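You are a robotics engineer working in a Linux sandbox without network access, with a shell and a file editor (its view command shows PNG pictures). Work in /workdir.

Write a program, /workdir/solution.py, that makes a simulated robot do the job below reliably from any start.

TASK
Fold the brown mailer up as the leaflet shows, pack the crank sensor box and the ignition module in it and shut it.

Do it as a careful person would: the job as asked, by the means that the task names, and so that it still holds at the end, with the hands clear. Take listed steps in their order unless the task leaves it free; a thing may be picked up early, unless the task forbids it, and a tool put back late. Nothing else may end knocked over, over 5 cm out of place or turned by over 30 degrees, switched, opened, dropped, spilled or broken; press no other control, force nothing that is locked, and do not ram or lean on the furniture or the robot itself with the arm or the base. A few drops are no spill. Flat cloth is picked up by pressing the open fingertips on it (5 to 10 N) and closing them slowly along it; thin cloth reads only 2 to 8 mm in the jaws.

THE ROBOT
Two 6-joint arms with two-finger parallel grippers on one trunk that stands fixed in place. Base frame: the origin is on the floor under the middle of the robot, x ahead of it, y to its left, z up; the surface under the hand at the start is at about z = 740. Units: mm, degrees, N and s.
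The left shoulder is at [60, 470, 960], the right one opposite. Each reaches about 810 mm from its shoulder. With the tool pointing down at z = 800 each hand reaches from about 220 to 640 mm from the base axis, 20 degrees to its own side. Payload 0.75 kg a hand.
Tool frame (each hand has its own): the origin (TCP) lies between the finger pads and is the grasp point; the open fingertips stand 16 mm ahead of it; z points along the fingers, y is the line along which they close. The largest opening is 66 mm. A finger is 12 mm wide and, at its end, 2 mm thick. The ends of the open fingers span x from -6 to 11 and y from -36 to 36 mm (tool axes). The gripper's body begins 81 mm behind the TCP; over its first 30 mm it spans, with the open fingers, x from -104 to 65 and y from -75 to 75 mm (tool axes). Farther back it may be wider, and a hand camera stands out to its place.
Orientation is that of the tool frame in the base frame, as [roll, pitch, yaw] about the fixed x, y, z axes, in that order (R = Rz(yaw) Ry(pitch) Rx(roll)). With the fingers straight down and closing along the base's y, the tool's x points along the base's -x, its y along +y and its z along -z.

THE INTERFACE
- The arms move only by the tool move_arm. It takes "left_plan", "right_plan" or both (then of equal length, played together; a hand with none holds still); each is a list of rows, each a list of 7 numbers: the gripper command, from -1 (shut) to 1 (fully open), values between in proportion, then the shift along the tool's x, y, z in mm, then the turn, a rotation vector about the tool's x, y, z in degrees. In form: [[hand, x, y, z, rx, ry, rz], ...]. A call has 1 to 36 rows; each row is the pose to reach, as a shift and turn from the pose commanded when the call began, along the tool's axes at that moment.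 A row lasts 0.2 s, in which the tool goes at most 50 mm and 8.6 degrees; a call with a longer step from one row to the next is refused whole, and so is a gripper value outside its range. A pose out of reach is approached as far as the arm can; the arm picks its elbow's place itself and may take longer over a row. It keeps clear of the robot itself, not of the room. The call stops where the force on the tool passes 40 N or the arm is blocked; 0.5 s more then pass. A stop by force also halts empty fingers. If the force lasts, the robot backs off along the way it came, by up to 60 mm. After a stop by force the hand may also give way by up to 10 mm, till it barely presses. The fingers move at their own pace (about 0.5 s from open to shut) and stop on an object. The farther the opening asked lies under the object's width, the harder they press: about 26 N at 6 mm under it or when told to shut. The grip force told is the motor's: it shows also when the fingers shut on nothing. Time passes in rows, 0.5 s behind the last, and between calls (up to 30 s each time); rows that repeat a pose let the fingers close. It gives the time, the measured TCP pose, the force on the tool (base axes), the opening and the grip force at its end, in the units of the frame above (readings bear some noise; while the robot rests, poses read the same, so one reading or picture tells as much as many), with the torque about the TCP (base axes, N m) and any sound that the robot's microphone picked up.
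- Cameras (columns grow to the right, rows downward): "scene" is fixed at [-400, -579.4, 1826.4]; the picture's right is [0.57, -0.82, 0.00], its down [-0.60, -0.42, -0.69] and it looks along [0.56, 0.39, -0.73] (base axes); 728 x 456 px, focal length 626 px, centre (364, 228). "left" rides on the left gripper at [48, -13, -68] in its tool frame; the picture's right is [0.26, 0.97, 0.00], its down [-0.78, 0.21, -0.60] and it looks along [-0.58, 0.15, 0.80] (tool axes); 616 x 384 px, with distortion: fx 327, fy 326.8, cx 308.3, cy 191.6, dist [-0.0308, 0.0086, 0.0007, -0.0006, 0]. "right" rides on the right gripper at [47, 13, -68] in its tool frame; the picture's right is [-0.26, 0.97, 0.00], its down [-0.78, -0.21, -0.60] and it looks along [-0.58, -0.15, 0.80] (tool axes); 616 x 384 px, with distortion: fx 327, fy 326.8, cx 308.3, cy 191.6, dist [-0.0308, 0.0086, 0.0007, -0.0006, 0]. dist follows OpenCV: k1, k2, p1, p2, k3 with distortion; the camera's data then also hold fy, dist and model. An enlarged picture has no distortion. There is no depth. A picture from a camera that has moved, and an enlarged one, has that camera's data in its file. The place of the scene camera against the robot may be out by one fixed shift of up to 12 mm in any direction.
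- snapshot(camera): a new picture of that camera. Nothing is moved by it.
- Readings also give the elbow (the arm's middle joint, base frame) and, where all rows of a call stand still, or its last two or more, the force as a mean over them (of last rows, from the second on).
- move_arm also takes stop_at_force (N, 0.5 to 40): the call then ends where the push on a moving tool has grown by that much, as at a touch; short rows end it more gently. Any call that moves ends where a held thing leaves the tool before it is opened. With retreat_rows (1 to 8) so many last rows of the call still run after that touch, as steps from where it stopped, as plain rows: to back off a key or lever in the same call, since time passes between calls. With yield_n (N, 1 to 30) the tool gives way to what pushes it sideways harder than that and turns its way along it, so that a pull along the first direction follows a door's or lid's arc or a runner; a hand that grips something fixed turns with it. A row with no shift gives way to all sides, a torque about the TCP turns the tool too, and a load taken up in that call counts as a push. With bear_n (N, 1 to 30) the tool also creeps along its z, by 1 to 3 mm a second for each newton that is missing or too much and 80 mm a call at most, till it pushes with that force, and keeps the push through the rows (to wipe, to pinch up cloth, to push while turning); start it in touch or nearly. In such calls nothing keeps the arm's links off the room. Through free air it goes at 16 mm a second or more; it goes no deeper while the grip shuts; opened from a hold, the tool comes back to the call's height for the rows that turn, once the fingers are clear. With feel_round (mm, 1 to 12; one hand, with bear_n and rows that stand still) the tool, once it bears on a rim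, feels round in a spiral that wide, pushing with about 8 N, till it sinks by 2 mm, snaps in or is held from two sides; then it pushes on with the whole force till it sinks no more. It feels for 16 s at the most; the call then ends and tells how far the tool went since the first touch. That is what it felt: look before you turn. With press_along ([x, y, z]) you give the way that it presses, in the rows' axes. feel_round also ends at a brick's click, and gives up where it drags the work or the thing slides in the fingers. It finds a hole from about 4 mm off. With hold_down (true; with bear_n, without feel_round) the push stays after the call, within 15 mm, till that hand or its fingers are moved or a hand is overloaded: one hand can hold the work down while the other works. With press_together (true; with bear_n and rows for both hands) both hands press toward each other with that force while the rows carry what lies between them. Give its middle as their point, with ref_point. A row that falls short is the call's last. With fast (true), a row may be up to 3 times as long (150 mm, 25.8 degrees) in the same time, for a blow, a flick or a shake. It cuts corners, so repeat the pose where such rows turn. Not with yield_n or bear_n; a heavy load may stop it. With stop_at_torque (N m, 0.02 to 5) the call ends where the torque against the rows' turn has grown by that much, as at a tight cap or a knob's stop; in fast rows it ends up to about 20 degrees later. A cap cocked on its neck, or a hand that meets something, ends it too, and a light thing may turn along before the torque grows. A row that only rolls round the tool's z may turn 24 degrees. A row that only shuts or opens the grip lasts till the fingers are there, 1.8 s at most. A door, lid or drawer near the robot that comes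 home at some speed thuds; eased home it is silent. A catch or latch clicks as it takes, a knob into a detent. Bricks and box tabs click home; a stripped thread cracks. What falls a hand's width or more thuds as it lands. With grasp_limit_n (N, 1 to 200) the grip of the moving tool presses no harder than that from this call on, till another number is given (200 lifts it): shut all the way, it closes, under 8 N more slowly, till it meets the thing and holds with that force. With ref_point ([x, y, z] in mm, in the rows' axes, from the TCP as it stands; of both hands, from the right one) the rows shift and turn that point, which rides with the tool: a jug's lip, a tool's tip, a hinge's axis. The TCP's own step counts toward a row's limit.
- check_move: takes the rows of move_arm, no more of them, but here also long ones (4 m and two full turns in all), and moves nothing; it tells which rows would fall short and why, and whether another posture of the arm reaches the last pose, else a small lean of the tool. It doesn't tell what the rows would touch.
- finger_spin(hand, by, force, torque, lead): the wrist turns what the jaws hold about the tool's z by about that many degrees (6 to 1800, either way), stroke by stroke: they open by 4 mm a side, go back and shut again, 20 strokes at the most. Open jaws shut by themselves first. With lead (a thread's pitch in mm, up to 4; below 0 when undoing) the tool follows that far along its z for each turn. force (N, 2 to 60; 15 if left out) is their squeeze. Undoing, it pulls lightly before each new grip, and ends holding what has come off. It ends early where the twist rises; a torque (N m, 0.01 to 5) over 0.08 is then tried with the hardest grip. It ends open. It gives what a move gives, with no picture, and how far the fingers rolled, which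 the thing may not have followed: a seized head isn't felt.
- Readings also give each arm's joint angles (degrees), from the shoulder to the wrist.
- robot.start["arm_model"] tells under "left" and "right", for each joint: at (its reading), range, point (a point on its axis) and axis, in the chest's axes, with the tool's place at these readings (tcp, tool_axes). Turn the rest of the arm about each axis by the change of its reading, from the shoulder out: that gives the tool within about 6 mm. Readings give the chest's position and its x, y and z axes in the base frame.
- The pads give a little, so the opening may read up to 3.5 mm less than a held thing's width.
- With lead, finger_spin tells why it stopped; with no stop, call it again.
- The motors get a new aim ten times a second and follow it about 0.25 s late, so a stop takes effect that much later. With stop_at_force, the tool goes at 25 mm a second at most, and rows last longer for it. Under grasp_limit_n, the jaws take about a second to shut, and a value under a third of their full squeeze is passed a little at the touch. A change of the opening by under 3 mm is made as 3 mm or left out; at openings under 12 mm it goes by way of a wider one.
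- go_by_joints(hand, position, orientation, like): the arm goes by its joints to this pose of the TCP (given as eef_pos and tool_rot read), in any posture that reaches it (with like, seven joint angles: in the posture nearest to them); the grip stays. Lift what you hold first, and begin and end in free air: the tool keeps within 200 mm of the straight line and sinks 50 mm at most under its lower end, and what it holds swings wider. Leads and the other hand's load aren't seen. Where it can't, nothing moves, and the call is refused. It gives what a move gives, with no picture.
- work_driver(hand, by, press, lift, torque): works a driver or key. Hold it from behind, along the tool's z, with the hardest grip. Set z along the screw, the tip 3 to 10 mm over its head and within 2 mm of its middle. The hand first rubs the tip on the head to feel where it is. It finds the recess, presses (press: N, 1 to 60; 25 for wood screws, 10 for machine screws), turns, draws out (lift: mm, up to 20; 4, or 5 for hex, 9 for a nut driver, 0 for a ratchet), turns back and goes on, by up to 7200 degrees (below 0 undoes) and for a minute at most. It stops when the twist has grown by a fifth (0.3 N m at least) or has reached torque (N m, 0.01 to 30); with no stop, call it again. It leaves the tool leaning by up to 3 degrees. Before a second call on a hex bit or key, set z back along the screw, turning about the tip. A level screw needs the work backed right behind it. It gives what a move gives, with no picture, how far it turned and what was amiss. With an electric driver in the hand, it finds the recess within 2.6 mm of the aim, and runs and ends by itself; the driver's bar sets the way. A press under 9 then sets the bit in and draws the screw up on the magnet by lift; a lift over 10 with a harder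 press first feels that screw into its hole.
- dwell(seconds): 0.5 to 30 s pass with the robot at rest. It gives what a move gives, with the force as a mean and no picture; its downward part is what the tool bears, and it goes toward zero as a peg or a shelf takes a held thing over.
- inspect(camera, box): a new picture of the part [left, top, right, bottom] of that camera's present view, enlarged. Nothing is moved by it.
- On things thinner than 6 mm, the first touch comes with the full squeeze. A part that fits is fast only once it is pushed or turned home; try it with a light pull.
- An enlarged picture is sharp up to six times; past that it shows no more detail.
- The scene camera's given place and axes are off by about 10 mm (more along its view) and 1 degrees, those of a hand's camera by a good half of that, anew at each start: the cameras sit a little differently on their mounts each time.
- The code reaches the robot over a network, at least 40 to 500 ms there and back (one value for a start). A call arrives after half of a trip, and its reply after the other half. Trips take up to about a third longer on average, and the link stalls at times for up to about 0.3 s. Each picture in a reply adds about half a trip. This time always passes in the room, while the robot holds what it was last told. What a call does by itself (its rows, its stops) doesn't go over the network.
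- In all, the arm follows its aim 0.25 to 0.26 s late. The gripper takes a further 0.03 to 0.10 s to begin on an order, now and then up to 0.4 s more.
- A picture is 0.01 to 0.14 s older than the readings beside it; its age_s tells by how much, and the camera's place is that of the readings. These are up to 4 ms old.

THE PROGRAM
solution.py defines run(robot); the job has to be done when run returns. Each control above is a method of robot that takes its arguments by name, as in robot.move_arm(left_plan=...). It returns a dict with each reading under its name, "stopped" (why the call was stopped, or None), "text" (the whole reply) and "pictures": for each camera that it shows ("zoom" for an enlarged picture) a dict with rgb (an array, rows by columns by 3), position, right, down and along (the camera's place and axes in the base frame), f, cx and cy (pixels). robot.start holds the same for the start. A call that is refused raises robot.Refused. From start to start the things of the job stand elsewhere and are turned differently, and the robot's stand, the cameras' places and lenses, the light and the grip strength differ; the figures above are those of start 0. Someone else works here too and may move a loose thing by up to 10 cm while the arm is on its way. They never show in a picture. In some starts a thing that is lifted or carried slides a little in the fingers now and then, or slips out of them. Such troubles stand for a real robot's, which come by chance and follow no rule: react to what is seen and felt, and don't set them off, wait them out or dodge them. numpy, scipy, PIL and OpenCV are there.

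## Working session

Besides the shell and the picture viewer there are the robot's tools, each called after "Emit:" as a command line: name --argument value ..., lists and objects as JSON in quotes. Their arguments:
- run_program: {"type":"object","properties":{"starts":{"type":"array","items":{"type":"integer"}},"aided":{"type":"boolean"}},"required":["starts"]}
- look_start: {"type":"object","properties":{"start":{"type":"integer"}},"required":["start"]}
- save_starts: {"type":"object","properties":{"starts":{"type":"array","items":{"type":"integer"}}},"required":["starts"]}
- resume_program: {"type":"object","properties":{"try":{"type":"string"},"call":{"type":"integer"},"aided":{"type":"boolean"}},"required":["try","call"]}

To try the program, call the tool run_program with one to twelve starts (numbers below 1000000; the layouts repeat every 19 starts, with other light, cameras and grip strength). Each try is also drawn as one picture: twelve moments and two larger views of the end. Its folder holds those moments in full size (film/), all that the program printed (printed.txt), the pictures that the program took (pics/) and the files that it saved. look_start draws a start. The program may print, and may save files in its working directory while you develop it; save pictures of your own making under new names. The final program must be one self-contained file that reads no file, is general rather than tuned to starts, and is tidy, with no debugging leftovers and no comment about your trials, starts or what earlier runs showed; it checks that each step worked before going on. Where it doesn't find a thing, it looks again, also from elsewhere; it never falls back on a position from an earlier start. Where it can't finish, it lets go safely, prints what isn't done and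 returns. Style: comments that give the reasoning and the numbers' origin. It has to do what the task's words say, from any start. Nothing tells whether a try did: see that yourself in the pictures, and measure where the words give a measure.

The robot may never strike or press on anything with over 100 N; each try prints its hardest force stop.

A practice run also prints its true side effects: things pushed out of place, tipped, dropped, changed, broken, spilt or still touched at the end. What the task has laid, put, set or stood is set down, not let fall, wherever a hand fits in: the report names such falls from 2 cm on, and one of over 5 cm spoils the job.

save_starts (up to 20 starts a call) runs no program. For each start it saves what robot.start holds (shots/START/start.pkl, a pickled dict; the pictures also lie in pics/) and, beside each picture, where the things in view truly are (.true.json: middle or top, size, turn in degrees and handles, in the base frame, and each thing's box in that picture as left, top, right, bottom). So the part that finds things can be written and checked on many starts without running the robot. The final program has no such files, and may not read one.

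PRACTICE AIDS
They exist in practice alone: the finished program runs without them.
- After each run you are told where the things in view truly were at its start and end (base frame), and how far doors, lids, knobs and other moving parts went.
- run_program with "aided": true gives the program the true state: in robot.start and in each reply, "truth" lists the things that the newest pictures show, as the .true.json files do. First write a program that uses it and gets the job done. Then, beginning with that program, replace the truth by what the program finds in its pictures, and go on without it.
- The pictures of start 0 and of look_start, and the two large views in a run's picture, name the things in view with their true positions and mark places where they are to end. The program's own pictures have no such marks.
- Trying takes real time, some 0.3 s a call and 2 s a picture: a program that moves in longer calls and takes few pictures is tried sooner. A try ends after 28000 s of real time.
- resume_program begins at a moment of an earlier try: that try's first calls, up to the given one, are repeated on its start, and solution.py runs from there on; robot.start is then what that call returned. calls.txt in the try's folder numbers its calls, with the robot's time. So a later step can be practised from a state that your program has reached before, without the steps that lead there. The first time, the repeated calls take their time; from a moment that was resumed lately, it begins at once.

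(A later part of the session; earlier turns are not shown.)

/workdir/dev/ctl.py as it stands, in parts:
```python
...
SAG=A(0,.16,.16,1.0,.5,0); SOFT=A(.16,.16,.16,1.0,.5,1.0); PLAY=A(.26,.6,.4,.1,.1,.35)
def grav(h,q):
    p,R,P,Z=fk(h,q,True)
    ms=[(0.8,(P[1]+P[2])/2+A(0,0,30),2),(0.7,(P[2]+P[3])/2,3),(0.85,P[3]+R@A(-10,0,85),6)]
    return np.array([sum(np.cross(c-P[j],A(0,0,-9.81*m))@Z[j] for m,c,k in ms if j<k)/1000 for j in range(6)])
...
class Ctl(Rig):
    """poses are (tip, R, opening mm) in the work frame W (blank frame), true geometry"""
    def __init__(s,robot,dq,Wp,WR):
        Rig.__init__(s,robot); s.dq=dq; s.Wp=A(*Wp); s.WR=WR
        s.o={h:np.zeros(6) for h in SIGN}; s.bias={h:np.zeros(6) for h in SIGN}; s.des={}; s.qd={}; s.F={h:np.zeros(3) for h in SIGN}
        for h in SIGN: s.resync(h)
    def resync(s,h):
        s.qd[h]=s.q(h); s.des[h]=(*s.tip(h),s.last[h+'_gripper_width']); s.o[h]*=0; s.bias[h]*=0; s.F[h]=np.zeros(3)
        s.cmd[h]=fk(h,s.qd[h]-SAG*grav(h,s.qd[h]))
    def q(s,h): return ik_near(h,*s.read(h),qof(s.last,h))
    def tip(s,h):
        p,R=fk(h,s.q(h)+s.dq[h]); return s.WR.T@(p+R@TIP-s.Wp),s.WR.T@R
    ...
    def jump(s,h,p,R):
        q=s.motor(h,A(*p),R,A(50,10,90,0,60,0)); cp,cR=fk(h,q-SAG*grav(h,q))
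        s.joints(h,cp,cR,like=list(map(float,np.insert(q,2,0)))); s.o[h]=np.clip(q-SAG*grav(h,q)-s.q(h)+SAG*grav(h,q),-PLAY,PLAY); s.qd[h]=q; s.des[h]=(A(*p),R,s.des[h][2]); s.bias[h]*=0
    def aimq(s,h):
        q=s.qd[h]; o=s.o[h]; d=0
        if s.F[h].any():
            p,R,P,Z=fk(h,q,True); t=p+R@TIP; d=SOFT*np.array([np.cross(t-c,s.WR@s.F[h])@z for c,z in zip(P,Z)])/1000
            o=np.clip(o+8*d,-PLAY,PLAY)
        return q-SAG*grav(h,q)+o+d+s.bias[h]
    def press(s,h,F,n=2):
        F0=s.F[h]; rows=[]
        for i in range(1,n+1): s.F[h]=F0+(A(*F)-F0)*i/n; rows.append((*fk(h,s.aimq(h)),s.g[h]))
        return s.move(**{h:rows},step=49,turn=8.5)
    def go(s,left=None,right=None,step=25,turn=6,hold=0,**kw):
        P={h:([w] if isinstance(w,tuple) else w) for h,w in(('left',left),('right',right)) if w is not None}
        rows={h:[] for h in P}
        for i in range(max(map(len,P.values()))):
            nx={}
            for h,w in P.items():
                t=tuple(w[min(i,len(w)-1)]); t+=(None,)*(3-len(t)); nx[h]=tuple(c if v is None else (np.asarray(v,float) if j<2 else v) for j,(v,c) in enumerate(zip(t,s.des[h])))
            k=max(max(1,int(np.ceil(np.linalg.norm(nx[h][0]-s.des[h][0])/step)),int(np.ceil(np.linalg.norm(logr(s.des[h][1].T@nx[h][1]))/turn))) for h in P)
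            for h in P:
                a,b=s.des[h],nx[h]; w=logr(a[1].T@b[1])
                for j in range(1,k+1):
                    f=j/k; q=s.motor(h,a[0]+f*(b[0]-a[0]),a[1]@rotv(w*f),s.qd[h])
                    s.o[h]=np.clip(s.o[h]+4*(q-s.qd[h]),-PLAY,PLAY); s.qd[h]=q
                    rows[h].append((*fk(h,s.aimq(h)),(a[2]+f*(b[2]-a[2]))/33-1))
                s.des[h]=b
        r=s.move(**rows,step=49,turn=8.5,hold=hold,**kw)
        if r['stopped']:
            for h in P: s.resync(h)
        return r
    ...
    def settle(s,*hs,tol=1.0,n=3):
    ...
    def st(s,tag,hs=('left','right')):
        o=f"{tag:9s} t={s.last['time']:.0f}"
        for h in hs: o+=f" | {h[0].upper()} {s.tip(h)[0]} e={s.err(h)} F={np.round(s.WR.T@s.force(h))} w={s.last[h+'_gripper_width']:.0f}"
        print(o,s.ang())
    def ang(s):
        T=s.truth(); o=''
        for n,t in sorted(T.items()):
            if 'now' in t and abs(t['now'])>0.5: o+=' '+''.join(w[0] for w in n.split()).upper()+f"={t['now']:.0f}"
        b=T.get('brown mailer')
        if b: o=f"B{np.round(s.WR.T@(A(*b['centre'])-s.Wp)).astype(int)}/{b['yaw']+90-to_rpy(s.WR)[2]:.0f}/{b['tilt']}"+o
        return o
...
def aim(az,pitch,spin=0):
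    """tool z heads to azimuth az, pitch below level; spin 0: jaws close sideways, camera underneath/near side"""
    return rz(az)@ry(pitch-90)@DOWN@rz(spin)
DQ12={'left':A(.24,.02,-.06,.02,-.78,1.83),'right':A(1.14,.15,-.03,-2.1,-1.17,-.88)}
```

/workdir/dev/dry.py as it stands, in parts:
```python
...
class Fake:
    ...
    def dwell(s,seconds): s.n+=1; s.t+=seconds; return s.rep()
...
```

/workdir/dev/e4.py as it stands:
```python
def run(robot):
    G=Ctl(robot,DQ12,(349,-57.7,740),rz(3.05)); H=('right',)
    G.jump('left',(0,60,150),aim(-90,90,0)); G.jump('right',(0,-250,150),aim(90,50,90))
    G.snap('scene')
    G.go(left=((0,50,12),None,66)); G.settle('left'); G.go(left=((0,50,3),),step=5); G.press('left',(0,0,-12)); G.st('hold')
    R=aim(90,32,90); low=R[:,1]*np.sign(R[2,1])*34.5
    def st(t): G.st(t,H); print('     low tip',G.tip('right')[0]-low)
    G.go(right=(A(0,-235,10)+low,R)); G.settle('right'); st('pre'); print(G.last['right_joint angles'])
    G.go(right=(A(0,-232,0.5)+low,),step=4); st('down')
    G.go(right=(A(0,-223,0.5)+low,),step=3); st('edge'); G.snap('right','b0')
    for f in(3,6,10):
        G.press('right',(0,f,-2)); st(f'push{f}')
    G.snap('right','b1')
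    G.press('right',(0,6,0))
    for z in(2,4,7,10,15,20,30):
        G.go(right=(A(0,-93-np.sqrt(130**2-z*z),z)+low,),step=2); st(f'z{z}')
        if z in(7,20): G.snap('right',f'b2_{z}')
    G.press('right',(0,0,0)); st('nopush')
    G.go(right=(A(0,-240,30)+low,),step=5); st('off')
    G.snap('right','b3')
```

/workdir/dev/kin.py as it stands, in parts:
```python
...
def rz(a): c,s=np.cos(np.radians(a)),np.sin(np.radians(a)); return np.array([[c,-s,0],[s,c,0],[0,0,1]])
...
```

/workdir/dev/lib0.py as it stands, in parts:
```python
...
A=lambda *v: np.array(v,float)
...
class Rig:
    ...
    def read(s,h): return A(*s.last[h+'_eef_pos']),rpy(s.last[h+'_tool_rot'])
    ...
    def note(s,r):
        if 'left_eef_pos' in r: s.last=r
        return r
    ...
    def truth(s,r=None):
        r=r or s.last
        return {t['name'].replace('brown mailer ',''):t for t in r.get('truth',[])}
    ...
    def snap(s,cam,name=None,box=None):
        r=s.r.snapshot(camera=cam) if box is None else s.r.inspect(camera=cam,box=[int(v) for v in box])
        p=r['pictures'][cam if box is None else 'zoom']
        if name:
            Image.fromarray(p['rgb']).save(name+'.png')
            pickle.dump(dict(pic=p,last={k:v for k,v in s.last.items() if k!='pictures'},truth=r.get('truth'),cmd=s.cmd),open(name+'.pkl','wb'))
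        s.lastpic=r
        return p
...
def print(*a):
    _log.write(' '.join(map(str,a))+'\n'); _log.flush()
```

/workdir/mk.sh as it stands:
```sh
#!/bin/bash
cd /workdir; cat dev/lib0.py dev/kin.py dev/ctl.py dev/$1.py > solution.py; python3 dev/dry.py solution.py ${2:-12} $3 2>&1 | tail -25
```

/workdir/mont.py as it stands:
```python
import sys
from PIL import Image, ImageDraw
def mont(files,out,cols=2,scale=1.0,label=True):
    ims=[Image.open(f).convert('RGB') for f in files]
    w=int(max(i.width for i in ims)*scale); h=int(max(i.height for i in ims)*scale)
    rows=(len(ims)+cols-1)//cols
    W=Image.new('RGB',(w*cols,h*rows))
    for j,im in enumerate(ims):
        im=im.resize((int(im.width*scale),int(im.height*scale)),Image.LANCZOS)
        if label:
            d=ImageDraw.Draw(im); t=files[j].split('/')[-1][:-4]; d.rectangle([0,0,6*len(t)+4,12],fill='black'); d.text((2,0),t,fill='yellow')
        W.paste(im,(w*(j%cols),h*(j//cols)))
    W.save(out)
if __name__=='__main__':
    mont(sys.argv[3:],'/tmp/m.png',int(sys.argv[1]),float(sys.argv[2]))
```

```bash
cd /workdir; cd $(ls -d runs/* | tail -1); cat log.txt; python3 ../../mont.py 3 0.7 b*.png
```

```text
hold      t=11 | L [-0.6 49.4  2.7] e=[-0.6 -0.6 -0.3] F=[ 3. -2. 14.] w=66 | R [   2.3 -248.5  154.9] e=[2.3 1.5 4.9] F=[1. 1. 1.] w=66 B[0 0 1]/-0/0
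pre       t=16 | R [   0.4 -216.5   39.7] e=[0.4 0.2 0.5] F=[ 2. -0. -0.] w=66 B[0 0 1]/-0/0
     low tip [   0.4 -234.8   10.5]
[1.3, 33.4, 0.0, 127.3, 80.1, 61.3, -67.3]
down      t=17 | R [   2.7 -215.4   38.3] e=[ 2.7 -1.7  8.5] F=[-7. -6. 26.] w=64 B[0 0 1]/-0/0
     low tip [   2.7 -233.7    9. ]
edge      t=18 | R [   7.1 -211.8   37.9] e=[ 7.1 -7.1  8.1] F=[-6. -8. 25.] w=64 B[0 0 1]/-0/0
     low tip [   7.1 -230.1    8.6]
push3     t=20 | R [   7.3 -210.7   37.8] e=[ 7.3 -5.9  8. ] F=[-4. -7. 23.] w=64 B[0 0 1]/-0/0
     low tip [   7.3 -228.9    8.5]
push6     t=20 | R [   7.6 -210.    38. ] e=[ 7.6 -5.3  8.2] F=[-1. -8. 22.] w=64 B[0 0 1]/-0/0
     low tip [   7.6 -228.3    8.7]
push10    t=22 | R [   8.2 -208.6   38.8] e=[ 8.2 -3.9  9. ] F=[-2. -8. 20.] w=64 B[0 0 1]/-0/0
     low tip [   8.2 -226.9    9.5]
z2        t=24 | R [   7.3 -205.8   38.6] e=[ 7.3 -1.1  7.4] F=[ 1. -4.  8.] w=65 B[0 0 1]/-0/0
     low tip [   7.3 -224.1    9.4]
z4        t=25 | R [   5.8 -204.6   38.8] e=[5.8 0.1 5.6] F=[ 3. -2.  4.] w=65 B[0 0 1]/-0/0
     low tip [   5.8 -222.9    9.6]
z7        t=26 | R [   1.2 -202.6   38.6] e=[1.2 1.9 2.3] F=[ 2. -0. -1.] w=66 B[0 0 1]/-0/0
     low tip [   1.2 -220.9    9.3]
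z10       t=27 | R [  -1.5 -202.1   39.6] e=[-1.5  2.3  0.4] F=[ 2. -1. -3.] w=66 B[0 0 1]/-0/0
     low tip [  -1.5 -220.3   10.4]
z15       t=28 | R [  -0.8 -201.8   44.1] e=[-0.8  2.  -0.2] F=[ 1.  0. -3.] w=66 B[0 0 1]/-0/0
     low tip [  -0.8 -220.1   14.8]
z20       t=30 | R [  -0.8 -200.2   50.2] e=[-0.8  3.   0.9] F=[ 2.  0. -3.] w=66 B[0 0 1]/-0/0
     low tip [  -0.8 -218.4   20.9]
z30       t=32 | R [  -0.6 -199.4   58.6] e=[-0.6  1.8 -0.7] F=[ 1. -0. -3.] w=66 B[0 0 1]/-0/0
     low tip [  -0.6 -217.7   29.3]
nopush    t=33 | R [  -1.5 -199.2   59.3] e=[-1.5  2.   0. ] F=[ 2. -0. -2.] w=66 B[0 0 1]/-0/0
     low tip [  -1.5 -217.5   30. ]
off       t=35 | R [  -0.9 -221.2   58.1] e=[-0.9  0.6 -1.1] F=[ 2. -0. -2.] w=66 B[0 0 1]/-0/0
     low tip [  -0.9 -239.4   28.9]
```

```bash
cd /workdir; sed -i 's/R=aim(90,32,90)/R=aim(90,45,90)/' dev/e4.py; ./mk.sh e4
```

```text
dry ok 27 calls 30 s
```

Emit:
run_program --starts '[12]' --aided true

```text
start 12: the program ran to its end; ended at 32 s after 30 calls; force stops 0; side effects: pk box is still touched; picture: runs/008_start12/film.png
truly, at the start (base frame, mm): brown mailer middle [349.0, -58.0, 741.0], turned -87.0 degrees; crank sensor box middle [336.0, -364.0, 749.0], turned 153.0 degrees; brown mailer inside top [353.0, -57.0, 743.0], turned -87.0 degrees; ignition module middle [399.0, 300.0, 748.0], turned -128.0 degrees; brown mailer left wall top middle [340.0, 102.0, 742.0], turned to -0.0 degrees (shut 90.0, open 0.0); brown mailer left outer wall middle [342.0, 67.0, 742.0], turned to -0.0 degrees (shut 90.0, open 0.0); brown mailer left inner wall middle [338.0, 136.0, 742.0], turned to -0.0 degrees (shut 90.0, open 0.0); brown mailer left front ear middle [259.0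, 51.0, 742.0], turned to -0.0 degrees (shut 90.0, open 0.0); brown mailer left back ear middle [427.0, 60.0, 741.0], turned to 0.0 degrees (shut 90.0, open 0.0); brown mailer front wall middle [264.0, -62.0, 741.0], turned to 0.0 degrees (shut 90.0, open 0.0); brown mailer back wall middle [434.0, -53.0, 741.0], turned to -0.0 degrees (shut 90.0, open 0.0); brown mailer left lid wing middle [513.0, 57.0, 741.0], turned to 0.0 degrees (shut 90.0, open 0.0); brown mailer right inner wall middle [359.0, -252.0, 741.0], turned to -0.0 degrees (shut 90.0, open 0.0); brown mailer right wall top middle [358.0, -217.0, 741.0], turned to -0.0 degrees (shut 90.0, open 0.0); brown mailer right outer wall middle [356.0, -183.0, 741.0], turned to -0.0 degrees (shut 90.0, open 0.0); brown mailer right front ear middle [271.0, -176.0, 741.0], turned to -0.0 degrees (shut 90.0, open 0.0)
truly, at the end (base frame, mm): brown mailer middle [349.0, -58.0, 741.0], turned -87.0 degrees; crank sensor box middle [336.0, -364.0, 749.0], turned 153.0 degrees; brown mailer inside top [353.0, -57.0, 743.0], turned -87.0 degrees; ignition module middle [399.0, 300.0, 748.0], turned -128.0 degrees; brown mailer right inner wall middle [360.0, -252.0, 742.0], turned to 0.2 degrees (shut 90.0, open 0.0); brown mailer left outer wall middle [342.0, 67.0, 742.0], turned to 0.0 degrees (shut 90.0, open 0.0); brown mailer right wall top middle [358.0, -217.0, 742.0], turned to -0.0 degrees (shut 90.0, open 0.0); brown mailer front wall middle [264.0, -63.0, 742.0], turned to 0.0 degrees (shut 90.0, open 0.0); brown mailer back wall middle [435.0, -53.0, 741.0], turned to -0.0 degrees (shut 90.0, open 0.0); brown mailer left front ear middle [259.0, 51.0, 742.0], turned to 0.0 degrees (shut 90.0, open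 0.0); brown mailer left back ear middle [427.0, 61.0, 742.0], turned to 0.0 degrees (shut 90.0, open 0.0); brown mailer left wall top middle [340.0, 102.0, 742.0], turned to -0.0 degrees (shut 90.0, open 0.0); brown mailer right outer wall middle [356.0, -183.0, 742.0], turned to 0.0 degrees (shut 90.0, open 0.0); brown mailer left inner wall middle [338.0, 136.0, 742.0], turned to -0.0 degrees (shut 90.0, open 0.0); brown mailer right back ear middle [439.0, -167.0, 742.0], turned to 0.0 degrees (shut 90.0, open 0.0); brown mailer right front ear middle [272.0, -176.0, 742.0], turned to 0.0 degrees (shut 90.0, open 0.0)
truly, parts that move: brown mailer left wall top turns from 90 (shut) to 0 (open) degrees: -0 at the start, -0 to -0 on the way, -0 at the end; brown mailer left outer wall turns from 90 (shut) to 0 (open) degrees: -0 at the start, -0 to -0 on the way, 0 at the end; brown mailer left inner wall turns from 90 (shut) to 0 (open) degrees: -0 at the start, -0 to -0 on the way, -0 at the end; brown mailer left front ear turns from 90 (shut) to 0 (open) degrees: -0 at the start, -0 to -0 on the way, 0 at the end; brown mailer left back ear turns from 90 (shut) to 0 (open) degrees: 0 at the start, 0 to 0 on the way, 0 at the end; brown mailer front wall turns from 90 (shut) to 0 (open) degrees: 0 at the start, 0 to 0 on the way, 0 at the end; brown mailer back wall turns from 90 (shut) to 0 (open) degrees: -0 at the start, -0 to -0 on the way, -0 at the end; brown mailer left lid wing turns from 90 (shut) to 0 (open) degrees: 0 at the start, 0 to 0 on the way, 0 at the end
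```

```bash
cd /workdir; cd $(ls -d runs/* | tail -1); cat log.txt; python3 ../../mont.py 3 0.7 b*.png
```

```text
hold      t=11 | L [-1.1 50.1  2.4] e=[-1.1  0.1 -0.6] F=[ 1.  1. 16.] w=66 | R [   2.3 -248.5  154.9] e=[2.3 1.5 4.9] F=[ 0. -1.  2.] w=66 B[0 0 1]/-0/0
pre       t=12 | R [  -0.6 -210.4   34.6] e=[-0.6  0.2  0.2] F=[-2. -1.  1.] w=66 B[0 0 1]/-0/0
     low tip [  -0.6 -234.8   10.2]
[8.0, 27.0, 0.0, 128.2, 74.1, 48.7, -54.8]
down      t=14 | R [  -0.7 -207.8   24.7] e=[-0.7 -0.2 -0.2] F=[-2. -1.  2.] w=66 B[0 0 1]/-0/0
     low tip [  -0.7 -232.2    0.3]
edge      t=15 | R [  -1.4 -199.6   24.6] e=[-1.4 -1.  -0.3] F=[-2.  0.  1.] w=66 B[0 0 1]/-0/0
     low tip [  -1.4 -224.     0.2]
push3     t=16 | R [  -0.  -199.5   24.7] e=[-0.  -0.9 -0.2] F=[-1. -3.  3.] w=66 B[0 0 1]/-0/0
     low tip [  -0.  -223.9    0.3]
push6     t=17 | R [   0.2 -199.4   24.7] e=[ 0.2 -0.8 -0.2] F=[-3. -5.  2.] w=66 B[0 0 1]/-0/0
     low tip [   0.2 -223.8    0.3]
push10    t=18 | R [   0.4 -199.4   24.7] e=[ 0.4 -0.8 -0.2] F=[-3. -6.  3.] w=66 B[0 0 1]/-0/0
     low tip [   0.4 -223.8    0.3]
z2        t=21 | R [   2.4 -199.1   26.8] e=[ 2.4 -0.5  0.4] F=[-1. -5. -3.] w=66 B[0 0 1]/-0/0
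     low tip [   2.4 -223.5    2.4]
z4        t=22 | R [   2.5 -199.2   29. ] e=[ 2.5 -0.7  0.6] F=[-1. -5. -2.] w=66 B[0 0 1]/-0/0 RIW=1 RWT=1
     low tip [   2.5 -223.6    4.6]
z7        t=23 | R [   3.1 -198.7   31.4] e=[ 3.1 -0.3 -0. ] F=[-1. -4. -4.] w=66 B[0 0 1]/-0/0 RIW=2 RWT=2
     low tip [   3.1 -223.1    7. ]
z10       t=24 | R [   3.  -198.6   35.7] e=[ 3.  -0.3  1.3] F=[ 2. -2. -2.] w=66 B[0 0 1]/-0/0 RIW=2 ROW=2 RWT=2
     low tip [   3.  -223.    11.3]
z15       t=25 | R [   2.8 -198.    41.2] e=[ 2.8 -0.2  1.8] F=[ 3. -1. -3.] w=66 B[0 0 1]/-0/0 RIW=2 ROW=4 RWT=3
     low tip [   2.8 -222.4   16.8]
z20       t=27 | R [   3.  -197.3   45.6] e=[ 3.  -0.3  1.2] F=[ 3. -2. -3.] w=66 B[0 0 1]/-0/0 RIW=3 ROW=5 RWT=4
     low tip [   3.  -221.7   21.2]
z30       t=29 | R [   2.9 -194.7   55.5] e=[2.9 0.4 1.1] F=[ 1. -3. -4.] w=66 B[0 0 1]/-0/0 RIW=6 ROW=7 RWT=6
     low tip [   2.9 -219.1   31.1]
nopush    t=30 | R [  -0.3 -194.2   55.1] e=[-0.3  0.9  0.7] F=[ 1. -1. -2.] w=66 B[0 0 1]/-0/0
     low tip [  -0.3 -218.6   30.7]
off       t=31 | R [  -0.  -214.5   55.1] e=[-0.   1.1  0.7] F=[ 3.  1. -2.] w=66 B[0 0 1]/-0/0
     low tip [  -0.  -238.9   30.7]
```

```bash
cd /workdir; python3 - <<'EOF'
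s=open('/workdir/dev/ctl.py').read()
s=s.replace("t=tuple(w[min(i,len(w)-1)]); t+=(None,)*(3-len(t)); nx[h]=","t=tuple(w[min(i,len(w)-1)]); t+=(None,)*(4-len(t)); FF[h]=(s.F[h],s.F[h] if t[3] is None else A(*t[3])); nx[h]=")
s=s.replace("            nx={}\n","            nx={}; FF={}\n")
s=s.replace("f=j/k; q=s.motor","f=j/k; s.F[h]=FF[h][0]*(1-f)+FF[h][1]*f; q=s.motor")
s+='''
UP=A(0,0,1); Z3=A(0,0,0)
def arc(c,out,r,a,off=0):
    """point r from hinge c on a panel raised by a; off: toward its outer (under) face"""
    a=np.radians(a); d=out*np.cos(a)+UP*np.sin(a); n=out*np.sin(a)-UP*np.cos(a); return A(*c)+r*d+off*n,d
'''
open('/workdir/dev/ctl.py','w').write(s)
EOF
cat > dev/e5.py <<'EOF'
def edge_fold(G,h,c,out,r,R,top,push=5):
    c=A(*c); G.go(**{h:(c+out*(r+9)+UP*25,R,0)}); G.go(**{h:(c+out*(r+9)+UP*8,)}); G.settle(h)
    G.go(**{h:[(c+out*(r+7)+UP*-0.5,),(c+out*(r+1)+UP*-0.5,),(None,None,None,-out*push)]},step=3); G.st('edge',(h,))
    W=[]
    for a in [3,6,10]+list(range(20,top+1,10)):
        p,d=arc(c,out,r+1,a); W.append((p,None,None,-d*push))
        if a in(10,30,60,90) or a==top: G.go(**{h:W}); W=[]; G.st(f'a{a}',(h,))
    p,d=arc(c,out,r+12,top); G.go(**{h:(p,None,None,Z3)},step=5); G.st('free',(h,))
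def run(robot):
    G=Ctl(robot,DQ12,(349,-57.7,740),rz(3.05)); h='right'; H=(h,)
    G.jump('left',(30,60,150),aim(-90,80,0)); G.jump('right',(80,-150,150),aim(90,55,90))
    G.snap('scene')
    G.go(left=((55,55,12),aim(-90,90,0),66)); G.settle('left'); G.go(left=((55,55,3),),step=5); G.press('left',(0,0,-12)); G.st('hold')
    c=A(80,-89.8,1.5); out=A(0,-1,0); R=aim(90,55,90)
    edge_fold(G,h,c,out,49.2,R,40)
    edge_fold(G,h,c,out,49.2,R,90) if G.truth()['right back ear']['now']<1 else None
    G.note(robot.dwell(seconds=5)); G.st('wait',H); G.snap(h,'c0')
    for top in(60,90,120,150,175):
        a0=G.truth()['right back ear']['now']
        G.go(right=[(arc(c,out,65,a0-10)[0]+UP*15,),(arc(c,out,60,max(5,a0-15))[0],),(arc(c,out,42,max(5,a0-15))[0],)])
        G.go(right=[(arc(c,out,42,a,2)[0],) for a in np.linspace(a0,top,10)]); G.st(f'to{top}',H)
        if top>100: G.snap(h,f'c{top}')
        G.go(right=[(arc(c,out,42,a,2)[0],) for a in np.linspace(top,max(a0,15),10)]); G.st(f'back',H)
        G.note(robot.dwell(seconds=5)); G.st('wait',H)
EOF
./mk.sh e5
```

```text
Traceback (most recent call last):
  File "/workdir/dev/dry.py", line 55, in <module>
    f=Fake(); g['run'](f); print('dry ok',f.n,'calls',round(f.t),'s')
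              ~~~~~~~~^^^
  File "solution.py", line 229, in run
    edge_fold(G,h,c,out,49.2,R,90) if G.truth()['right back ear']['now']<1 else None
                                      ~~~~~~~~~^^^^^^^^^^^^^^^^^^
KeyError: 'right back ear'
```

```bash
cd /workdir; python3 - <<'EOF'
s=open('/workdir/dev/ctl.py').read()
s=s.replace("    def ang(s):","    def now(s,n,default=45): return s.truth().get(n,{'now':default})['now']\n    def ang(s):")
open('/workdir/dev/ctl.py','w').write(s)
s=open('/workdir/dev/e5.py').read()
s=s.replace("G.truth()['right back ear']['now']","G.now('right back ear')")
s=s.replace("    G.jump('left',(30,60,150),aim(-90,80,0)); G.jump('right',(80,-150,150),aim(90,55,90))\n    G.snap('scene')","    G.jump('left',(30,500,250),aim(0,90,0)); G.jump('right',(30,-300,250),aim(0,90,0)); G.snap('scene')\n    G.jump('left',(30,60,150),aim(-90,80,0)); G.jump('right',(80,-150,150),aim(90,55,90))")
open('/workdir/dev/e5.py','w').write(s)
EOF
./mk.sh e5
```

```text
!! call 32: hands near (np.float64(21.0), (np.int64(88), np.int64(66)))
!! call 34: hands near (np.float64(16.0), (np.int64(88), np.int64(66)))
!! call 37: hands near (np.float64(17.0), (np.int64(88), np.int64(66)))
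!! call 39: hands near (np.float64(13.0), (np.int64(88), np.int64(66)))
dry ok 40 calls 88 s
```

```bash
cd /workdir; sed -i 's/((55,55,12),aim(-90,90,0),66)/((55,60,12),aim(-90,65,0),66)/; s/((55,55,3),)/((55,60,5),)/' dev/e5.py; ./mk.sh e5
```

```text
dry ok 40 calls 88 s
```

Emit:
run_program --starts '[12]' --aided true

```text
start 12: the program ran to its end; ended at 101 s after 51 calls; force stops 0; side effects: pk box is still touched; pk box back is still touched; picture: runs/009_start12/film.png
truly, at the start (base frame, mm): brown mailer middle [349.0, -58.0, 741.0], turned -87.0 degrees; crank sensor box middle [336.0, -364.0, 749.0], turned 153.0 degrees; brown mailer inside top [353.0, -57.0, 743.0], turned -87.0 degrees; ignition module middle [399.0, 300.0, 748.0], turned -128.0 degrees; brown mailer left wall top middle [340.0, 102.0, 742.0], turned to -0.0 degrees (shut 90.0, open 0.0); brown mailer left outer wall middle [342.0, 67.0, 742.0], turned to -0.0 degrees (shut 90.0, open 0.0); brown mailer left inner wall middle [338.0, 136.0, 742.0], turned to -0.0 degrees (shut 90.0, open 0.0); brown mailer left front ear middle [259.0, 51.0, 742.0], turned to -0.0 degrees (shut 90.0, open 0.0); brown mailer left back ear middle [427.0, 60.0, 741.0], turned to 0.0 degrees (shut 90.0, open 0.0); brown mailer front wall middle [264.0, -62.0, 741.0], turned to 0.0 degrees (shut 90.0, open 0.0); brown mailer back wall middle [434.0, -53.0, 741.0], turned to -0.0 degrees (shut 90.0, open 0.0); brown mailer left lid wing middle [513.0, 57.0, 741.0], turned to 0.0 degrees (shut 90.0, open 0.0); brown mailer right inner wall middle [359.0, -252.0, 741.0], turned to -0.0 degrees (shut 90.0, open 0.0); brown mailer right wall top middle [358.0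, -217.0, 741.0], turned to -0.0 degrees (shut 90.0, open 0.0); brown mailer right outer wall middle [356.0, -183.0, 741.0], turned to -0.0 degrees (shut 90.0, open 0.0); brown mailer right front ear middle [271.0, -176.0, 741.0], turned to -0.0 degrees (shut 90.0, open 0.0)
truly, at the end (base frame, mm): brown mailer middle [349.0, -57.0, 741.0], turned -87.0 degrees; crank sensor box middle [336.0, -364.0, 749.0], turned 153.0 degrees; ignition module middle [399.0, 300.0, 748.0], turned -128.0 degrees; brown mailer right back ear middle [439.0, -166.0, 742.0], turned to 0.0 degrees (shut 90.0, open 0.0); brown mailer left back ear middle [426.0, 61.0, 742.0], turned to 0.0 degrees (shut 90.0, open 0.0); brown mailer back wall middle [434.0, -53.0, 741.0], turned to -0.0 degrees (shut 90.0, open 0.0); brown mailer left outer wall middle [342.0, 67.0, 741.0], turned to 0.0 degrees (shut 90.0, open 0.0); brown mailer right outer wall middle [355.0, -182.0, 742.0], turned to -0.0 degrees (shut 90.0, open 0.0); brown mailer right wall top middle [357.0, -217.0, 742.0], turned to 0.0 degrees (shut 90.0, open 0.0); brown mailer right lid wing middle [524.0, -153.0, 742.0], turned to 0.0 degrees (shut 90.0, open 0.0); brown mailer right inner wall middle [359.0, -251.0, 742.0], turned to 0.0 degrees (shut 90.0, open 0.0); brown mailer left wall top middle [340.0, 102.0, 742.0], turned to -0.0 degrees (shut 90.0, open 0.0); brown mailer left lid wing middle [512.0, 57.0, 742.0], turned to 0.0 degrees (shut 90.0, open 0.0); brown mailer lid middle [518.0, -48.0, 741.0], turned to 0.0 degrees (shut 90.0, open 0.0); brown mailer left inner wall middle [338.0, 136.0, 742.0], turned to -0.0 degrees (shut 90.0, open 0.0); brown mailer left front ear middle [258.0, 52.0, 742.0],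 turned to 0.0 degrees (shut 90.0, open 0.0)
truly, parts that move: brown mailer left wall top turns from 90 (shut) to 0 (open) degrees: -0 at the start, -0 to -0 on the way, -0 at the end; brown mailer left outer wall turns from 90 (shut) to 0 (open) degrees: -0 at the start, -0 to -0 on the way, 0 at the end; brown mailer left inner wall turns from 90 (shut) to 0 (open) degrees: -0 at the start, -0 to -0 on the way, -0 at the end; brown mailer left front ear turns from 90 (shut) to 0 (open) degrees: -0 at the start, -0 to -0 on the way, 0 at the end; brown mailer left back ear turns from 90 (shut) to 0 (open) degrees: 0 at the start, 0 to 0 on the way, 0 at the end; brown mailer front wall turns from 90 (shut) to 0 (open) degrees: 0 at the start, 0 to 0 on the way, 0 at the end; brown mailer back wall turns from 90 (shut) to 0 (open) degrees: -0 at the start, -0 to -0 on the way, -0 at the end; brown mailer left lid wing turns from 90 (shut) to 0 (open) degrees: 0 at the start, 0 to 0 on the way, 0 at the end
```

```bash
cd /workdir; cd $(ls -d runs/* | tail -1); cat log.txt; python3 ../../mont.py 3 0.7 c*.png
```

```text
hold      t=14 | L [55.4 59.3  4.8] e=[ 0.4 -0.7 -0.2] F=[ 1. -0. 15.] w=66 | R [  83.8 -150.6  156.7] e=[ 3.8 -0.6  6.7] F=[0. 1. 1.] w=66 B[0 0 1]/-0/0
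edge      t=18 | R [  81.2 -136.5    4.2] e=[1.2 3.5 3.2] F=[-1. -1.  1.] w=0 B[0 0 1]/-0/0
a10       t=19 | R [  81.4 -135.    10.9] e=[1.4 4.2 0.7] F=[ 2.  0. -2.] w=0 B[0 0 1]/-0/0
a30       t=20 | R [  76.2 -131.3   17. ] e=[-3.8  2.  -9.6] F=[ 0. -0. -3.] w=0 B[0 0 1]/-0/0
a40       t=21 | R [  72.4 -127.6   21.1] e=[ -7.6   0.7 -12.7] F=[ 0. -1. -3.] w=0 B[0 0 1]/-0/0
free      t=22 | R [  78.5 -137.1   39.4] e=[-1.5 -0.4 -1.4] F=[ 4.  1. -2.] w=0 B[0 0 1]/-0/0
edge      t=26 | R [  80.2 -135.7    4. ] e=[0.2 4.3 3. ] F=[-1. -1.  0.] w=0 B[0 0 1]/-0/0
a10       t=27 | R [  79.3 -134.7    9.1] e=[-0.7  4.6 -1.1] F=[ 1.  0. -2.] w=0 B[0 0 1]/-0/0
a30       t=28 | R [  75.5 -130.6   17.1] e=[-4.5  2.6 -9.5] F=[ 0.  0. -2.] w=0 B[0 0 1]/-0/0
a60       t=30 | R [  68.8 -118.3   28.3] e=[-11.2  -3.4 -16.7] F=[-1.  1. -2.] w=0 B[0 0 1]/-0/0
a90       t=31 | R [ 71.  -94.9  37.8] e=[ -9.   -5.1 -13.9] F=[-3. -1. -1.] w=0 B[0 0 1]/-0/0
free      t=32 | R [ 78.2 -89.7  60.6] e=[-1.8  0.1 -2.1] F=[-0. -0. -2.] w=0 B[0 0 1]/-0/0
wait      t=38 | R [ 78.2 -89.7  60.7] e=[-1.8  0.1 -2. ] F=[-0.  1. -2.] w=0 B[0 1 1]/-0/0
to60      t=42 | R [  79.7 -112.6   34.8] e=[-0.3 -0.1 -2.1] F=[-0.  0. -2.] w=0 B[0 1 1]/-0/0
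back      t=45 | R [  80.1 -130.7   11.9] e=[0.1 0.1 1.5] F=[1. 0. 2.] w=0 B[0 1 1]/-0/0
wait      t=51 | R [  79.7 -130.7   10.8] e=[-0.3  0.2  0.4] F=[ 1. -0.  1.] w=0 B[0 1 1]/-0/0
to90      t=55 | R [ 79.9 -91.2  44. ] e=[-0.1  0.6  0.5] F=[-4. -1.  2.] w=0 B[0 1 1]/-0/0
back      t=58 | R [  80.6 -130.8   11.3] e=[0.6 0.1 0.9] F=[0. 0. 1.] w=0 B[0 1 1]/-0/0
wait      t=63 | R [  80.6 -130.7   11.2] e=[0.6 0.2 0.8] F=[ 2. -0.  2.] w=0 B[0 1 1]/-0/0
to120     t=67 | R [ 79.9 -70.7  39.5] e=[-0.1 -0.2  0.6] F=[-3. -1.  1.] w=0 B[0 1 1]/-0/0
back      t=70 | R [  81.3 -131.6   11.6] e=[ 1.3 -0.7  1.2] F=[ 1. -0.  1.] w=0 B[0 1 1]/-0/0
wait      t=76 | R [  81.3 -131.6   11.2] e=[ 1.3 -0.8  0.8] F=[-0.  1.  1.] w=0 B[0 1 1]/-0/0
to150     t=80 | R [ 80.6 -55.4  24.9] e=[ 0.6 -0.9  0.7] F=[-3. -2.  1.] w=0 B[0 1 1]/-0/0
back      t=83 | R [  81.2 -131.4   12.1] e=[ 1.2 -0.5  1.7] F=[ 1. -0.  1.] w=0 B[0 1 1]/-0/0
wait      t=88 | R [  81.2 -131.4   12. ] e=[ 1.2 -0.5  1.6] F=[0. 1. 2.] w=0 B[0 1 1]/-0/0
to175     t=92 | R [ 80.6 -48.9   7.7] e=[ 0.6 -0.8  0.6] F=[-3. -2.  1.] w=0 B[0 1 1]/-0/0
back      t=95 | R [  80.4 -130.7   11.4] e=[0.4 0.2 1. ] F=[1. 1. 2.] w=0 B[0 1 1]/-0/0
wait      t=101 | R [  80.4 -130.6   11.2] e=[0.4 0.3 0.8] F=[1. 1. 1.] w=0 B[0 1 1]/-0/0
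```

```bash
cd /workdir; python3 - <<'EOF'
s=open('/workdir/dev/ctl.py').read()
s=s.replace("""            o=np.clip(o+8*d,-PLAY,PLAY)
        return q-SAG*grav(h,q)+o+d+s.bias[h]""","""        q0,d0=s.was.get(h,(q,d)); s.was[h]=(q,d)
        s.o[h]=o=np.clip(o+4*(q-q0)+4*(d-d0)*np.exp(-np.abs(q-q0)/0.1),-PLAY,PLAY)
        return q-SAG*grav(h,q)+o+d+s.bias[h]""")
s=s.replace("s.o[h]=np.clip(s.o[h]+4*(q-s.qd[h]),-PLAY,PLAY); s.qd[h]=q","s.qd[h]=q")
s=s.replace("s.des={}; s.qd={};","s.des={}; s.qd={}; s.was={};")
s=s.replace("s.F[h]=np.zeros(3)\n","s.F[h]=np.zeros(3); s.was[h]=(s.qd[h],0)\n")
s=s.replace("s.des[h]=(A(*p),R,s.des[h][2]); s.bias[h]*=0","s.des[h]=(A(*p),R,s.des[h][2]); s.bias[h]*=0; s.was[h]=(q,0)")
open('/workdir/dev/ctl.py','w').write(s)
s=open('/workdir/dev/e5.py').read()
s=s.replace("    G.go(**{h:[(c+out*(r+7)+UP*-0.5,),(c+out*(r+1)+UP*-0.5,),(None,None,None,-out*push)]},step=3); G.st('edge',(h,))",
"""    G.go(**{h:[(c+out*(r+7)+UP*-0.5,),(None,None,None,-3*UP)]},step=3); G.st('table',(h,))
    G.go(**{h:[(c+out*(r+1)+UP*-0.5,),(None,None,None,-out*push-2*UP)]},step=2); G.st('edge',(h,))""")
s=s.replace("for top in(60,90,120,150,175):","for top in(60,90,120,150,175) if G.now('right back ear')>3 else ():")
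open('/workdir/dev/e5.py','w').write(s)
EOF
./mk.sh e5
```

```text
dry ok 41 calls 89 s
```

Emit:
run_program --starts '[12]' --aided true

```text
start 12: the program ran to its end; ended at 44 s after 34 calls; force stops 0; side effects: pk box is still touched; pk box back is still touched; picture: runs/010_start12/film.png
truly, at the start (base frame, mm): brown mailer middle [349.0, -58.0, 741.0], turned -87.0 degrees; crank sensor box middle [336.0, -364.0, 749.0], turned 153.0 degrees; brown mailer inside top [353.0, -57.0, 743.0], turned -87.0 degrees; ignition module middle [399.0, 300.0, 748.0], turned -128.0 degrees; brown mailer left wall top middle [340.0, 102.0, 742.0], turned to -0.0 degrees (shut 90.0, open 0.0); brown mailer left outer wall middle [342.0, 67.0, 742.0], turned to -0.0 degrees (shut 90.0, open 0.0); brown mailer left inner wall middle [338.0, 136.0, 742.0], turned to -0.0 degrees (shut 90.0, open 0.0); brown mailer left front ear middle [259.0, 51.0, 742.0], turned to -0.0 degrees (shut 90.0, open 0.0); brown mailer left back ear middle [427.0, 60.0, 741.0], turned to 0.0 degrees (shut 90.0, open 0.0); brown mailer front wall middle [264.0, -62.0, 741.0], turned to 0.0 degrees (shut 90.0, open 0.0); brown mailer back wall middle [434.0, -53.0, 741.0], turned to -0.0 degrees (shut 90.0, open 0.0); brown mailer left lid wing middle [513.0, 57.0, 741.0], turned to 0.0 degrees (shut 90.0, open 0.0); brown mailer right inner wall middle [359.0, -252.0, 741.0], turned to -0.0 degrees (shut 90.0, open 0.0); brown mailer right wall top middle [358.0, -217.0, 741.0], turned to -0.0 degrees (shut 90.0, open 0.0); brown mailer right outer wall middle [356.0, -183.0, 741.0], turned to -0.0 degrees (shut 90.0, open 0.0); brown mailer right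 front ear middle [271.0, -176.0, 741.0], turned to -0.0 degrees (shut 90.0, open 0.0)
truly, at the end (base frame, mm): brown mailer middle [349.0, -58.0, 741.0], turned -87.0 degrees; crank sensor box middle [336.0, -364.0, 749.0], turned 153.0 degrees; ignition module middle [399.0, 300.0, 748.0], turned -128.0 degrees; brown mailer left back ear middle [427.0, 60.0, 742.0], turned to 0.0 degrees (shut 90.0, open 0.0); brown mailer right back ear middle [439.0, -167.0, 742.0], turned to 0.0 degrees (shut 90.0, open 0.0); brown mailer back wall middle [434.0, -53.0, 741.0], turned to -0.0 degrees (shut 90.0, open 0.0); brown mailer left outer wall middle [342.0, 67.0, 741.0], turned to 0.0 degrees (shut 90.0, open 0.0); brown mailer left wall top middle [340.0, 102.0, 742.0], turned to -0.0 degrees (shut 90.0, open 0.0); brown mailer right lid wing middle [524.0, -154.0, 742.0], turned to 0.0 degrees (shut 90.0, open 0.0); brown mailer right outer wall middle [356.0, -183.0, 742.0], turned to 0.0 degrees (shut 90.0, open 0.0); brown mailer left lid wing middle [513.0, 57.0, 742.0], turned to 0.0 degrees (shut 90.0, open 0.0); brown mailer right wall top middle [358.0, -217.0, 742.0], turned to -0.0 degrees (shut 90.0, open 0.0); brown mailer lid middle [518.0, -48.0, 741.0], turned to 0.0 degrees (shut 90.0, open 0.0); brown mailer left inner wall middle [338.0, 136.0, 742.0], turned to -0.0 degrees (shut 90.0, open 0.0); brown mailer right inner wall middle [359.0, -252.0, 742.0], turned to -0.0 degrees (shut 90.0, open 0.0); brown mailer left front ear middle [259.0, 51.0, 742.0], turned to 0.0 degrees (shut 90.0, open 0.0)
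truly, parts that move: brown mailer left wall top turns from 90 (shut) to 0 (open) degrees: -0 at the start, -0 to -0 on the way, -0 at the end; brown mailer left outer wall turns from 90 (shut) to 0 (open) degrees: -0 at the start, -0 to -0 on the way, 0 at the end; brown mailer left inner wall turns from 90 (shut) to 0 (open) degrees: -0 at the start, -0 to -0 on the way, -0 at the end; brown mailer left front ear turns from 90 (shut) to 0 (open) degrees: -0 at the start, -0 to -0 on the way, 0 at the end; brown mailer left back ear turns from 90 (shut) to 0 (open) degrees: 0 at the start, 0 to 0 on the way, 0 at the end; brown mailer front wall turns from 90 (shut) to 0 (open) degrees: 0 at the start, 0 to 0 on the way, -0 at the end; brown mailer back wall turns from 90 (shut) to 0 (open) degrees: -0 at the start, -0 to -0 on the way, -0 at the end; brown mailer left lid wing turns from 90 (shut) to 0 (open) degrees: 0 at the start, 0 to 0 on the way, 0 at the end
```

```bash
cd /workdir; cd $(ls -d runs/* | tail -1); cat log.txt; python3 ../../mont.py 3 0.7 c*.png
```

```text
hold      t=14 | L [54.8 59.9  5.1] e=[-0.2 -0.1  0.1] F=[ 1. -1. 11.] w=66 | R [  83.5 -151.   156.5] e=[ 3.5 -1.   6.5] F=[-0. -0.  1.] w=66 B[0 0 1]/-0/0
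table     t=21 | R [  79.4 -147.2    0.2] e=[-0.6 -1.2 -0.8] F=[-3. -3.  7.] w=0 B[0 0 1]/-0/0
edge      t=22 | R [  78.2 -138.9    1.5] e=[-1.8  1.1  0.5] F=[-2. -3.  1.] w=0 B[0 0 1]/-0/0
a10       t=23 | R [  77.7 -136.7    9. ] e=[-2.3  2.5 -1.3] F=[ 1.  0. -3.] w=0 B[0 0 1]/-0/0
a30       t=24 | R [  78.2 -131.4   24.2] e=[-1.8  1.8 -2.4] F=[-0.  0. -2.] w=0 B[0 0 1]/-0/0
a40       t=25 | R [  77.5 -126.4   30.4] e=[-2.5  1.9 -3.4] F=[-1. -0. -2.] w=0 B[0 0 1]/-0/0
free      t=26 | R [  79.9 -134.8   39. ] e=[-0.1  1.9 -1.8] F=[ 2.  2. -1.] w=0 B[0 0 1]/-0/0
table     t=31 | R [  80.2 -146.3    0.4] e=[ 0.2 -0.3 -0.6] F=[-3. -2.  6.] w=0 B[0 0 1]/-0/0
edge      t=32 | R [  81.4 -138.8    1.2] e=[1.4 1.2 0.2] F=[-1. -3.  1.] w=0 B[0 0 1]/-0/0
a10       t=33 | R [  81.3 -136.3    9.4] e=[ 1.3  3.  -0.9] F=[ 3.  0. -2.] w=0 B[0 0 1]/-0/0
a30       t=34 | R [  79.1 -131.1   23.3] e=[-0.9  2.1 -3.3] F=[-0. -0. -2.] w=0 B[0 0 1]/-0/0
a60       t=36 | R [  78.3 -114.6   39.5] e=[-1.7  0.3 -5.5] F=[ 0. -0. -3.] w=0 B[0 0 1]/-0/0
a90       t=37 | R [ 79.4 -91.5  46.1] e=[-0.6 -1.7 -5.6] F=[-3. -1.  2.] w=0 B[0 0 1]/-0/0
free      t=38 | R [ 81.4 -89.5  60.7] e=[ 1.4  0.3 -2. ] F=[ 0. -1. -2.] w=0 B[0 0 1]/-0/0
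wait      t=44 | R [ 81.4 -89.5  60.7] e=[ 1.4  0.3 -2. ] F=[ 0. -0. -2.] w=0 B[0 0 1]/-0/0
```

```bash
cd /workdir; cat > dev/e5.py <<'EOF'
def edge_fold(G,h,c,out,r,R,top,push=8):
    low=R[:,1]*np.sign(R[2,1])*33.5; c=A(*c)+low
    def st(t): G.st(t,(h,))
    G.go(**{h:(c+out*(r+9)+UP*25,R,66)}); G.go(**{h:(c+out*(r+9)+UP*8,)}); G.settle(h)
    G.go(**{h:[(c+out*(r+7)+UP*-1,),(None,None,None,-2*UP)]},step=3); st('table')
    G.go(**{h:[(c+out*(r)+UP*-1,),(None,None,None,-out*push-2*UP)]},step=2); st('edge'); print('low',G.tip(h)[0]-low); G.snap(h,'c_edge%d'%top)
    W=[]
    for a in [2,4,6,10]+list(range(20,top+1,10)):
        p,d=arc(c,out,r,a,1); W.append((p,None,None,-d*push))
        if a in(2,4,6,10,30,60,90) or a==top: G.go(**{h:W}); W=[]; st(f'a{a}')
    G.snap(h,'c_top%d'%top)
    p,d=arc(c,out,r+12,top); G.go(**{h:(p,None,None,Z3)},step=5); st('free')
def run(robot):
    G=Ctl(robot,DQ12,(349,-57.7,740),rz(3.05)); h='right'; H=(h,)
    G.jump('left',(30,500,250),aim(0,90,0)); G.jump('right',(30,-300,250),aim(0,90,0)); G.snap('scene')
    G.jump('left',(30,60,150),aim(-90,80,0)); G.jump('right',(80,-150,150),aim(90,72,90))
    G.go(left=((55,75,12),aim(-90,60,0),66)); G.settle('left'); G.go(left=((55,75,5),),step=5); G.press('left',(0,0,-12)); G.st('hold')
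    c=A(80,-89.8,1.5); out=A(0,-1,0); R=aim(90,72,90)
    edge_fold(G,h,c,out,49.2,R,60)
    edge_fold(G,h,c,out,49.2,aim(90,50,90),90) if G.now('right back ear')<1 else None
    G.note(robot.dwell(seconds=5)); G.st('wait',H); G.snap(h,'c0')
    for top in(60,90,120,150,175) if G.now('right back ear')>3 else ():
        a0=G.now('right back ear')
        G.go(right=[(arc(c,out,65,a0-10)[0]+UP*15,aim(90,55,90),0),(arc(c,out,60,max(5,a0-15))[0],),(arc(c,out,42,max(5,a0-15))[0],)])
        G.go(right=[(arc(c,out,42,a,2)[0],) for a in np.linspace(a0,top,10)]); G.st(f'to{top}',H)
        G.go(right=[(arc(c,out,42,a,2)[0],) for a in np.linspace(top,max(a0,15),10)]); G.st(f'back',H)
        G.note(robot.dwell(seconds=5)); G.st('wait',H)
EOF
./mk.sh e5
```

```text
dry ok 44 calls 94 s
```

Emit:
run_program --starts '[12]' --aided true

```text
start 12: the program ran to its end; ended at 49 s after 42 calls; force stops 0; side effects: pk box is still touched; pk box back is still touched; picture: runs/011_start12/film.png
truly, at the start (base frame, mm): brown mailer middle [349.0, -58.0, 741.0], turned -87.0 degrees; crank sensor box middle [336.0, -364.0, 749.0], turned 153.0 degrees; brown mailer inside top [353.0, -57.0, 743.0], turned -87.0 degrees; ignition module middle [399.0, 300.0, 748.0], turned -128.0 degrees; brown mailer left wall top middle [340.0, 102.0, 742.0], turned to -0.0 degrees (shut 90.0, open 0.0); brown mailer left outer wall middle [342.0, 67.0, 742.0], turned to -0.0 degrees (shut 90.0, open 0.0); brown mailer left inner wall middle [338.0, 136.0, 742.0], turned to -0.0 degrees (shut 90.0, open 0.0); brown mailer left front ear middle [259.0, 51.0, 742.0], turned to -0.0 degrees (shut 90.0, open 0.0); brown mailer left back ear middle [427.0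, 60.0, 741.0], turned to 0.0 degrees (shut 90.0, open 0.0); brown mailer front wall middle [264.0, -62.0, 741.0], turned to 0.0 degrees (shut 90.0, open 0.0); brown mailer back wall middle [434.0, -53.0, 741.0], turned to -0.0 degrees (shut 90.0, open 0.0); brown mailer left lid wing middle [513.0, 57.0, 741.0], turned to 0.0 degrees (shut 90.0, open 0.0); brown mailer right inner wall middle [359.0, -252.0, 741.0], turned to -0.0 degrees (shut 90.0, open 0.0); brown mailer right wall top middle [358.0, -217.0, 741.0], turned to -0.0 degrees (shut 90.0, open 0.0); brown mailer right outer wall middle [356.0, -183.0, 741.0], turned to -0.0 degrees (shut 90.0, open 0.0); brown mailer right front ear middle [271.0, -176.0, 741.0], turned to -0.0 degrees (shut 90.0, open 0.0)
truly, at the end (base frame, mm): brown mailer middle [349.0, -58.0, 742.0], turned -87.0 degrees; crank sensor box middle [336.0, -364.0, 749.0], turned 153.0 degrees; brown mailer inside top [353.0, -57.0, 743.0], turned -87.0 degrees; ignition module middle [399.0, 300.0, 748.0], turned -128.0 degrees; brown mailer left back ear middle [427.0, 61.0, 742.0], turned to 0.0 degrees (shut 90.0, open 0.0); brown mailer left outer wall middle [342.0, 67.0, 741.0], turned to 0.0 degrees (shut 90.0, open 0.0); brown mailer back wall middle [434.0, -53.0, 741.0], turned to -0.0 degrees (shut 90.0, open 0.0); brown mailer left wall top middle [340.0, 102.0, 742.0], turned to -0.0 degrees (shut 90.0, open 0.0); brown mailer right back ear middle [439.0, -167.0, 742.0], turned to 0.2 degrees (shut 90.0, open 0.0); brown mailer left lid wing middle [513.0, 57.0, 742.0], turned to 0.0 degrees (shut 90.0, open 0.0); brown mailer left inner wall middle [338.0, 136.0, 742.0], turned to -0.0 degrees (shut 90.0, open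 0.0); brown mailer right lid wing middle [524.0, -153.0, 742.0], turned to 0.0 degrees (shut 90.0, open 0.0); brown mailer right outer wall middle [356.0, -182.0, 742.0], turned to -0.0 degrees (shut 90.0, open 0.0); brown mailer lid middle [518.0, -48.0, 741.0], turned to 0.0 degrees (shut 90.0, open 0.0); brown mailer left front ear middle [259.0, 51.0, 742.0], turned to 0.0 degrees (shut 90.0, open 0.0); brown mailer right wall top middle [358.0, -217.0, 742.0], turned to -0.0 degrees (shut 90.0, open 0.0)
truly, parts that move: brown mailer left wall top turns from 90 (shut) to 0 (open) degrees: -0 at the start, -0 to -0 on the way, -0 at the end; brown mailer left outer wall turns from 90 (shut) to 0 (open) degrees: -0 at the start, -0 to -0 on the way, 0 at the end; brown mailer left inner wall turns from 90 (shut) to 0 (open) degrees: -0 at the start, -0 to -0 on the way, -0 at the end; brown mailer left front ear turns from 90 (shut) to 0 (open) degrees: -0 at the start, -0 to -0 on the way, 0 at the end; brown mailer left back ear turns from 90 (shut) to 0 (open) degrees: 0 at the start, 0 to 0 on the way, 0 at the end; brown mailer front wall turns from 90 (shut) to 0 (open) degrees: 0 at the start, 0 to 0 on the way, -0 at the end; brown mailer back wall turns from 90 (shut) to 0 (open) degrees: -0 at the start, -0 to -0 on the way, -0 at the end; brown mailer left lid wing turns from 90 (shut) to 0 (open) degrees: 0 at the start, 0 to 0 on the way, 0 at the end
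```

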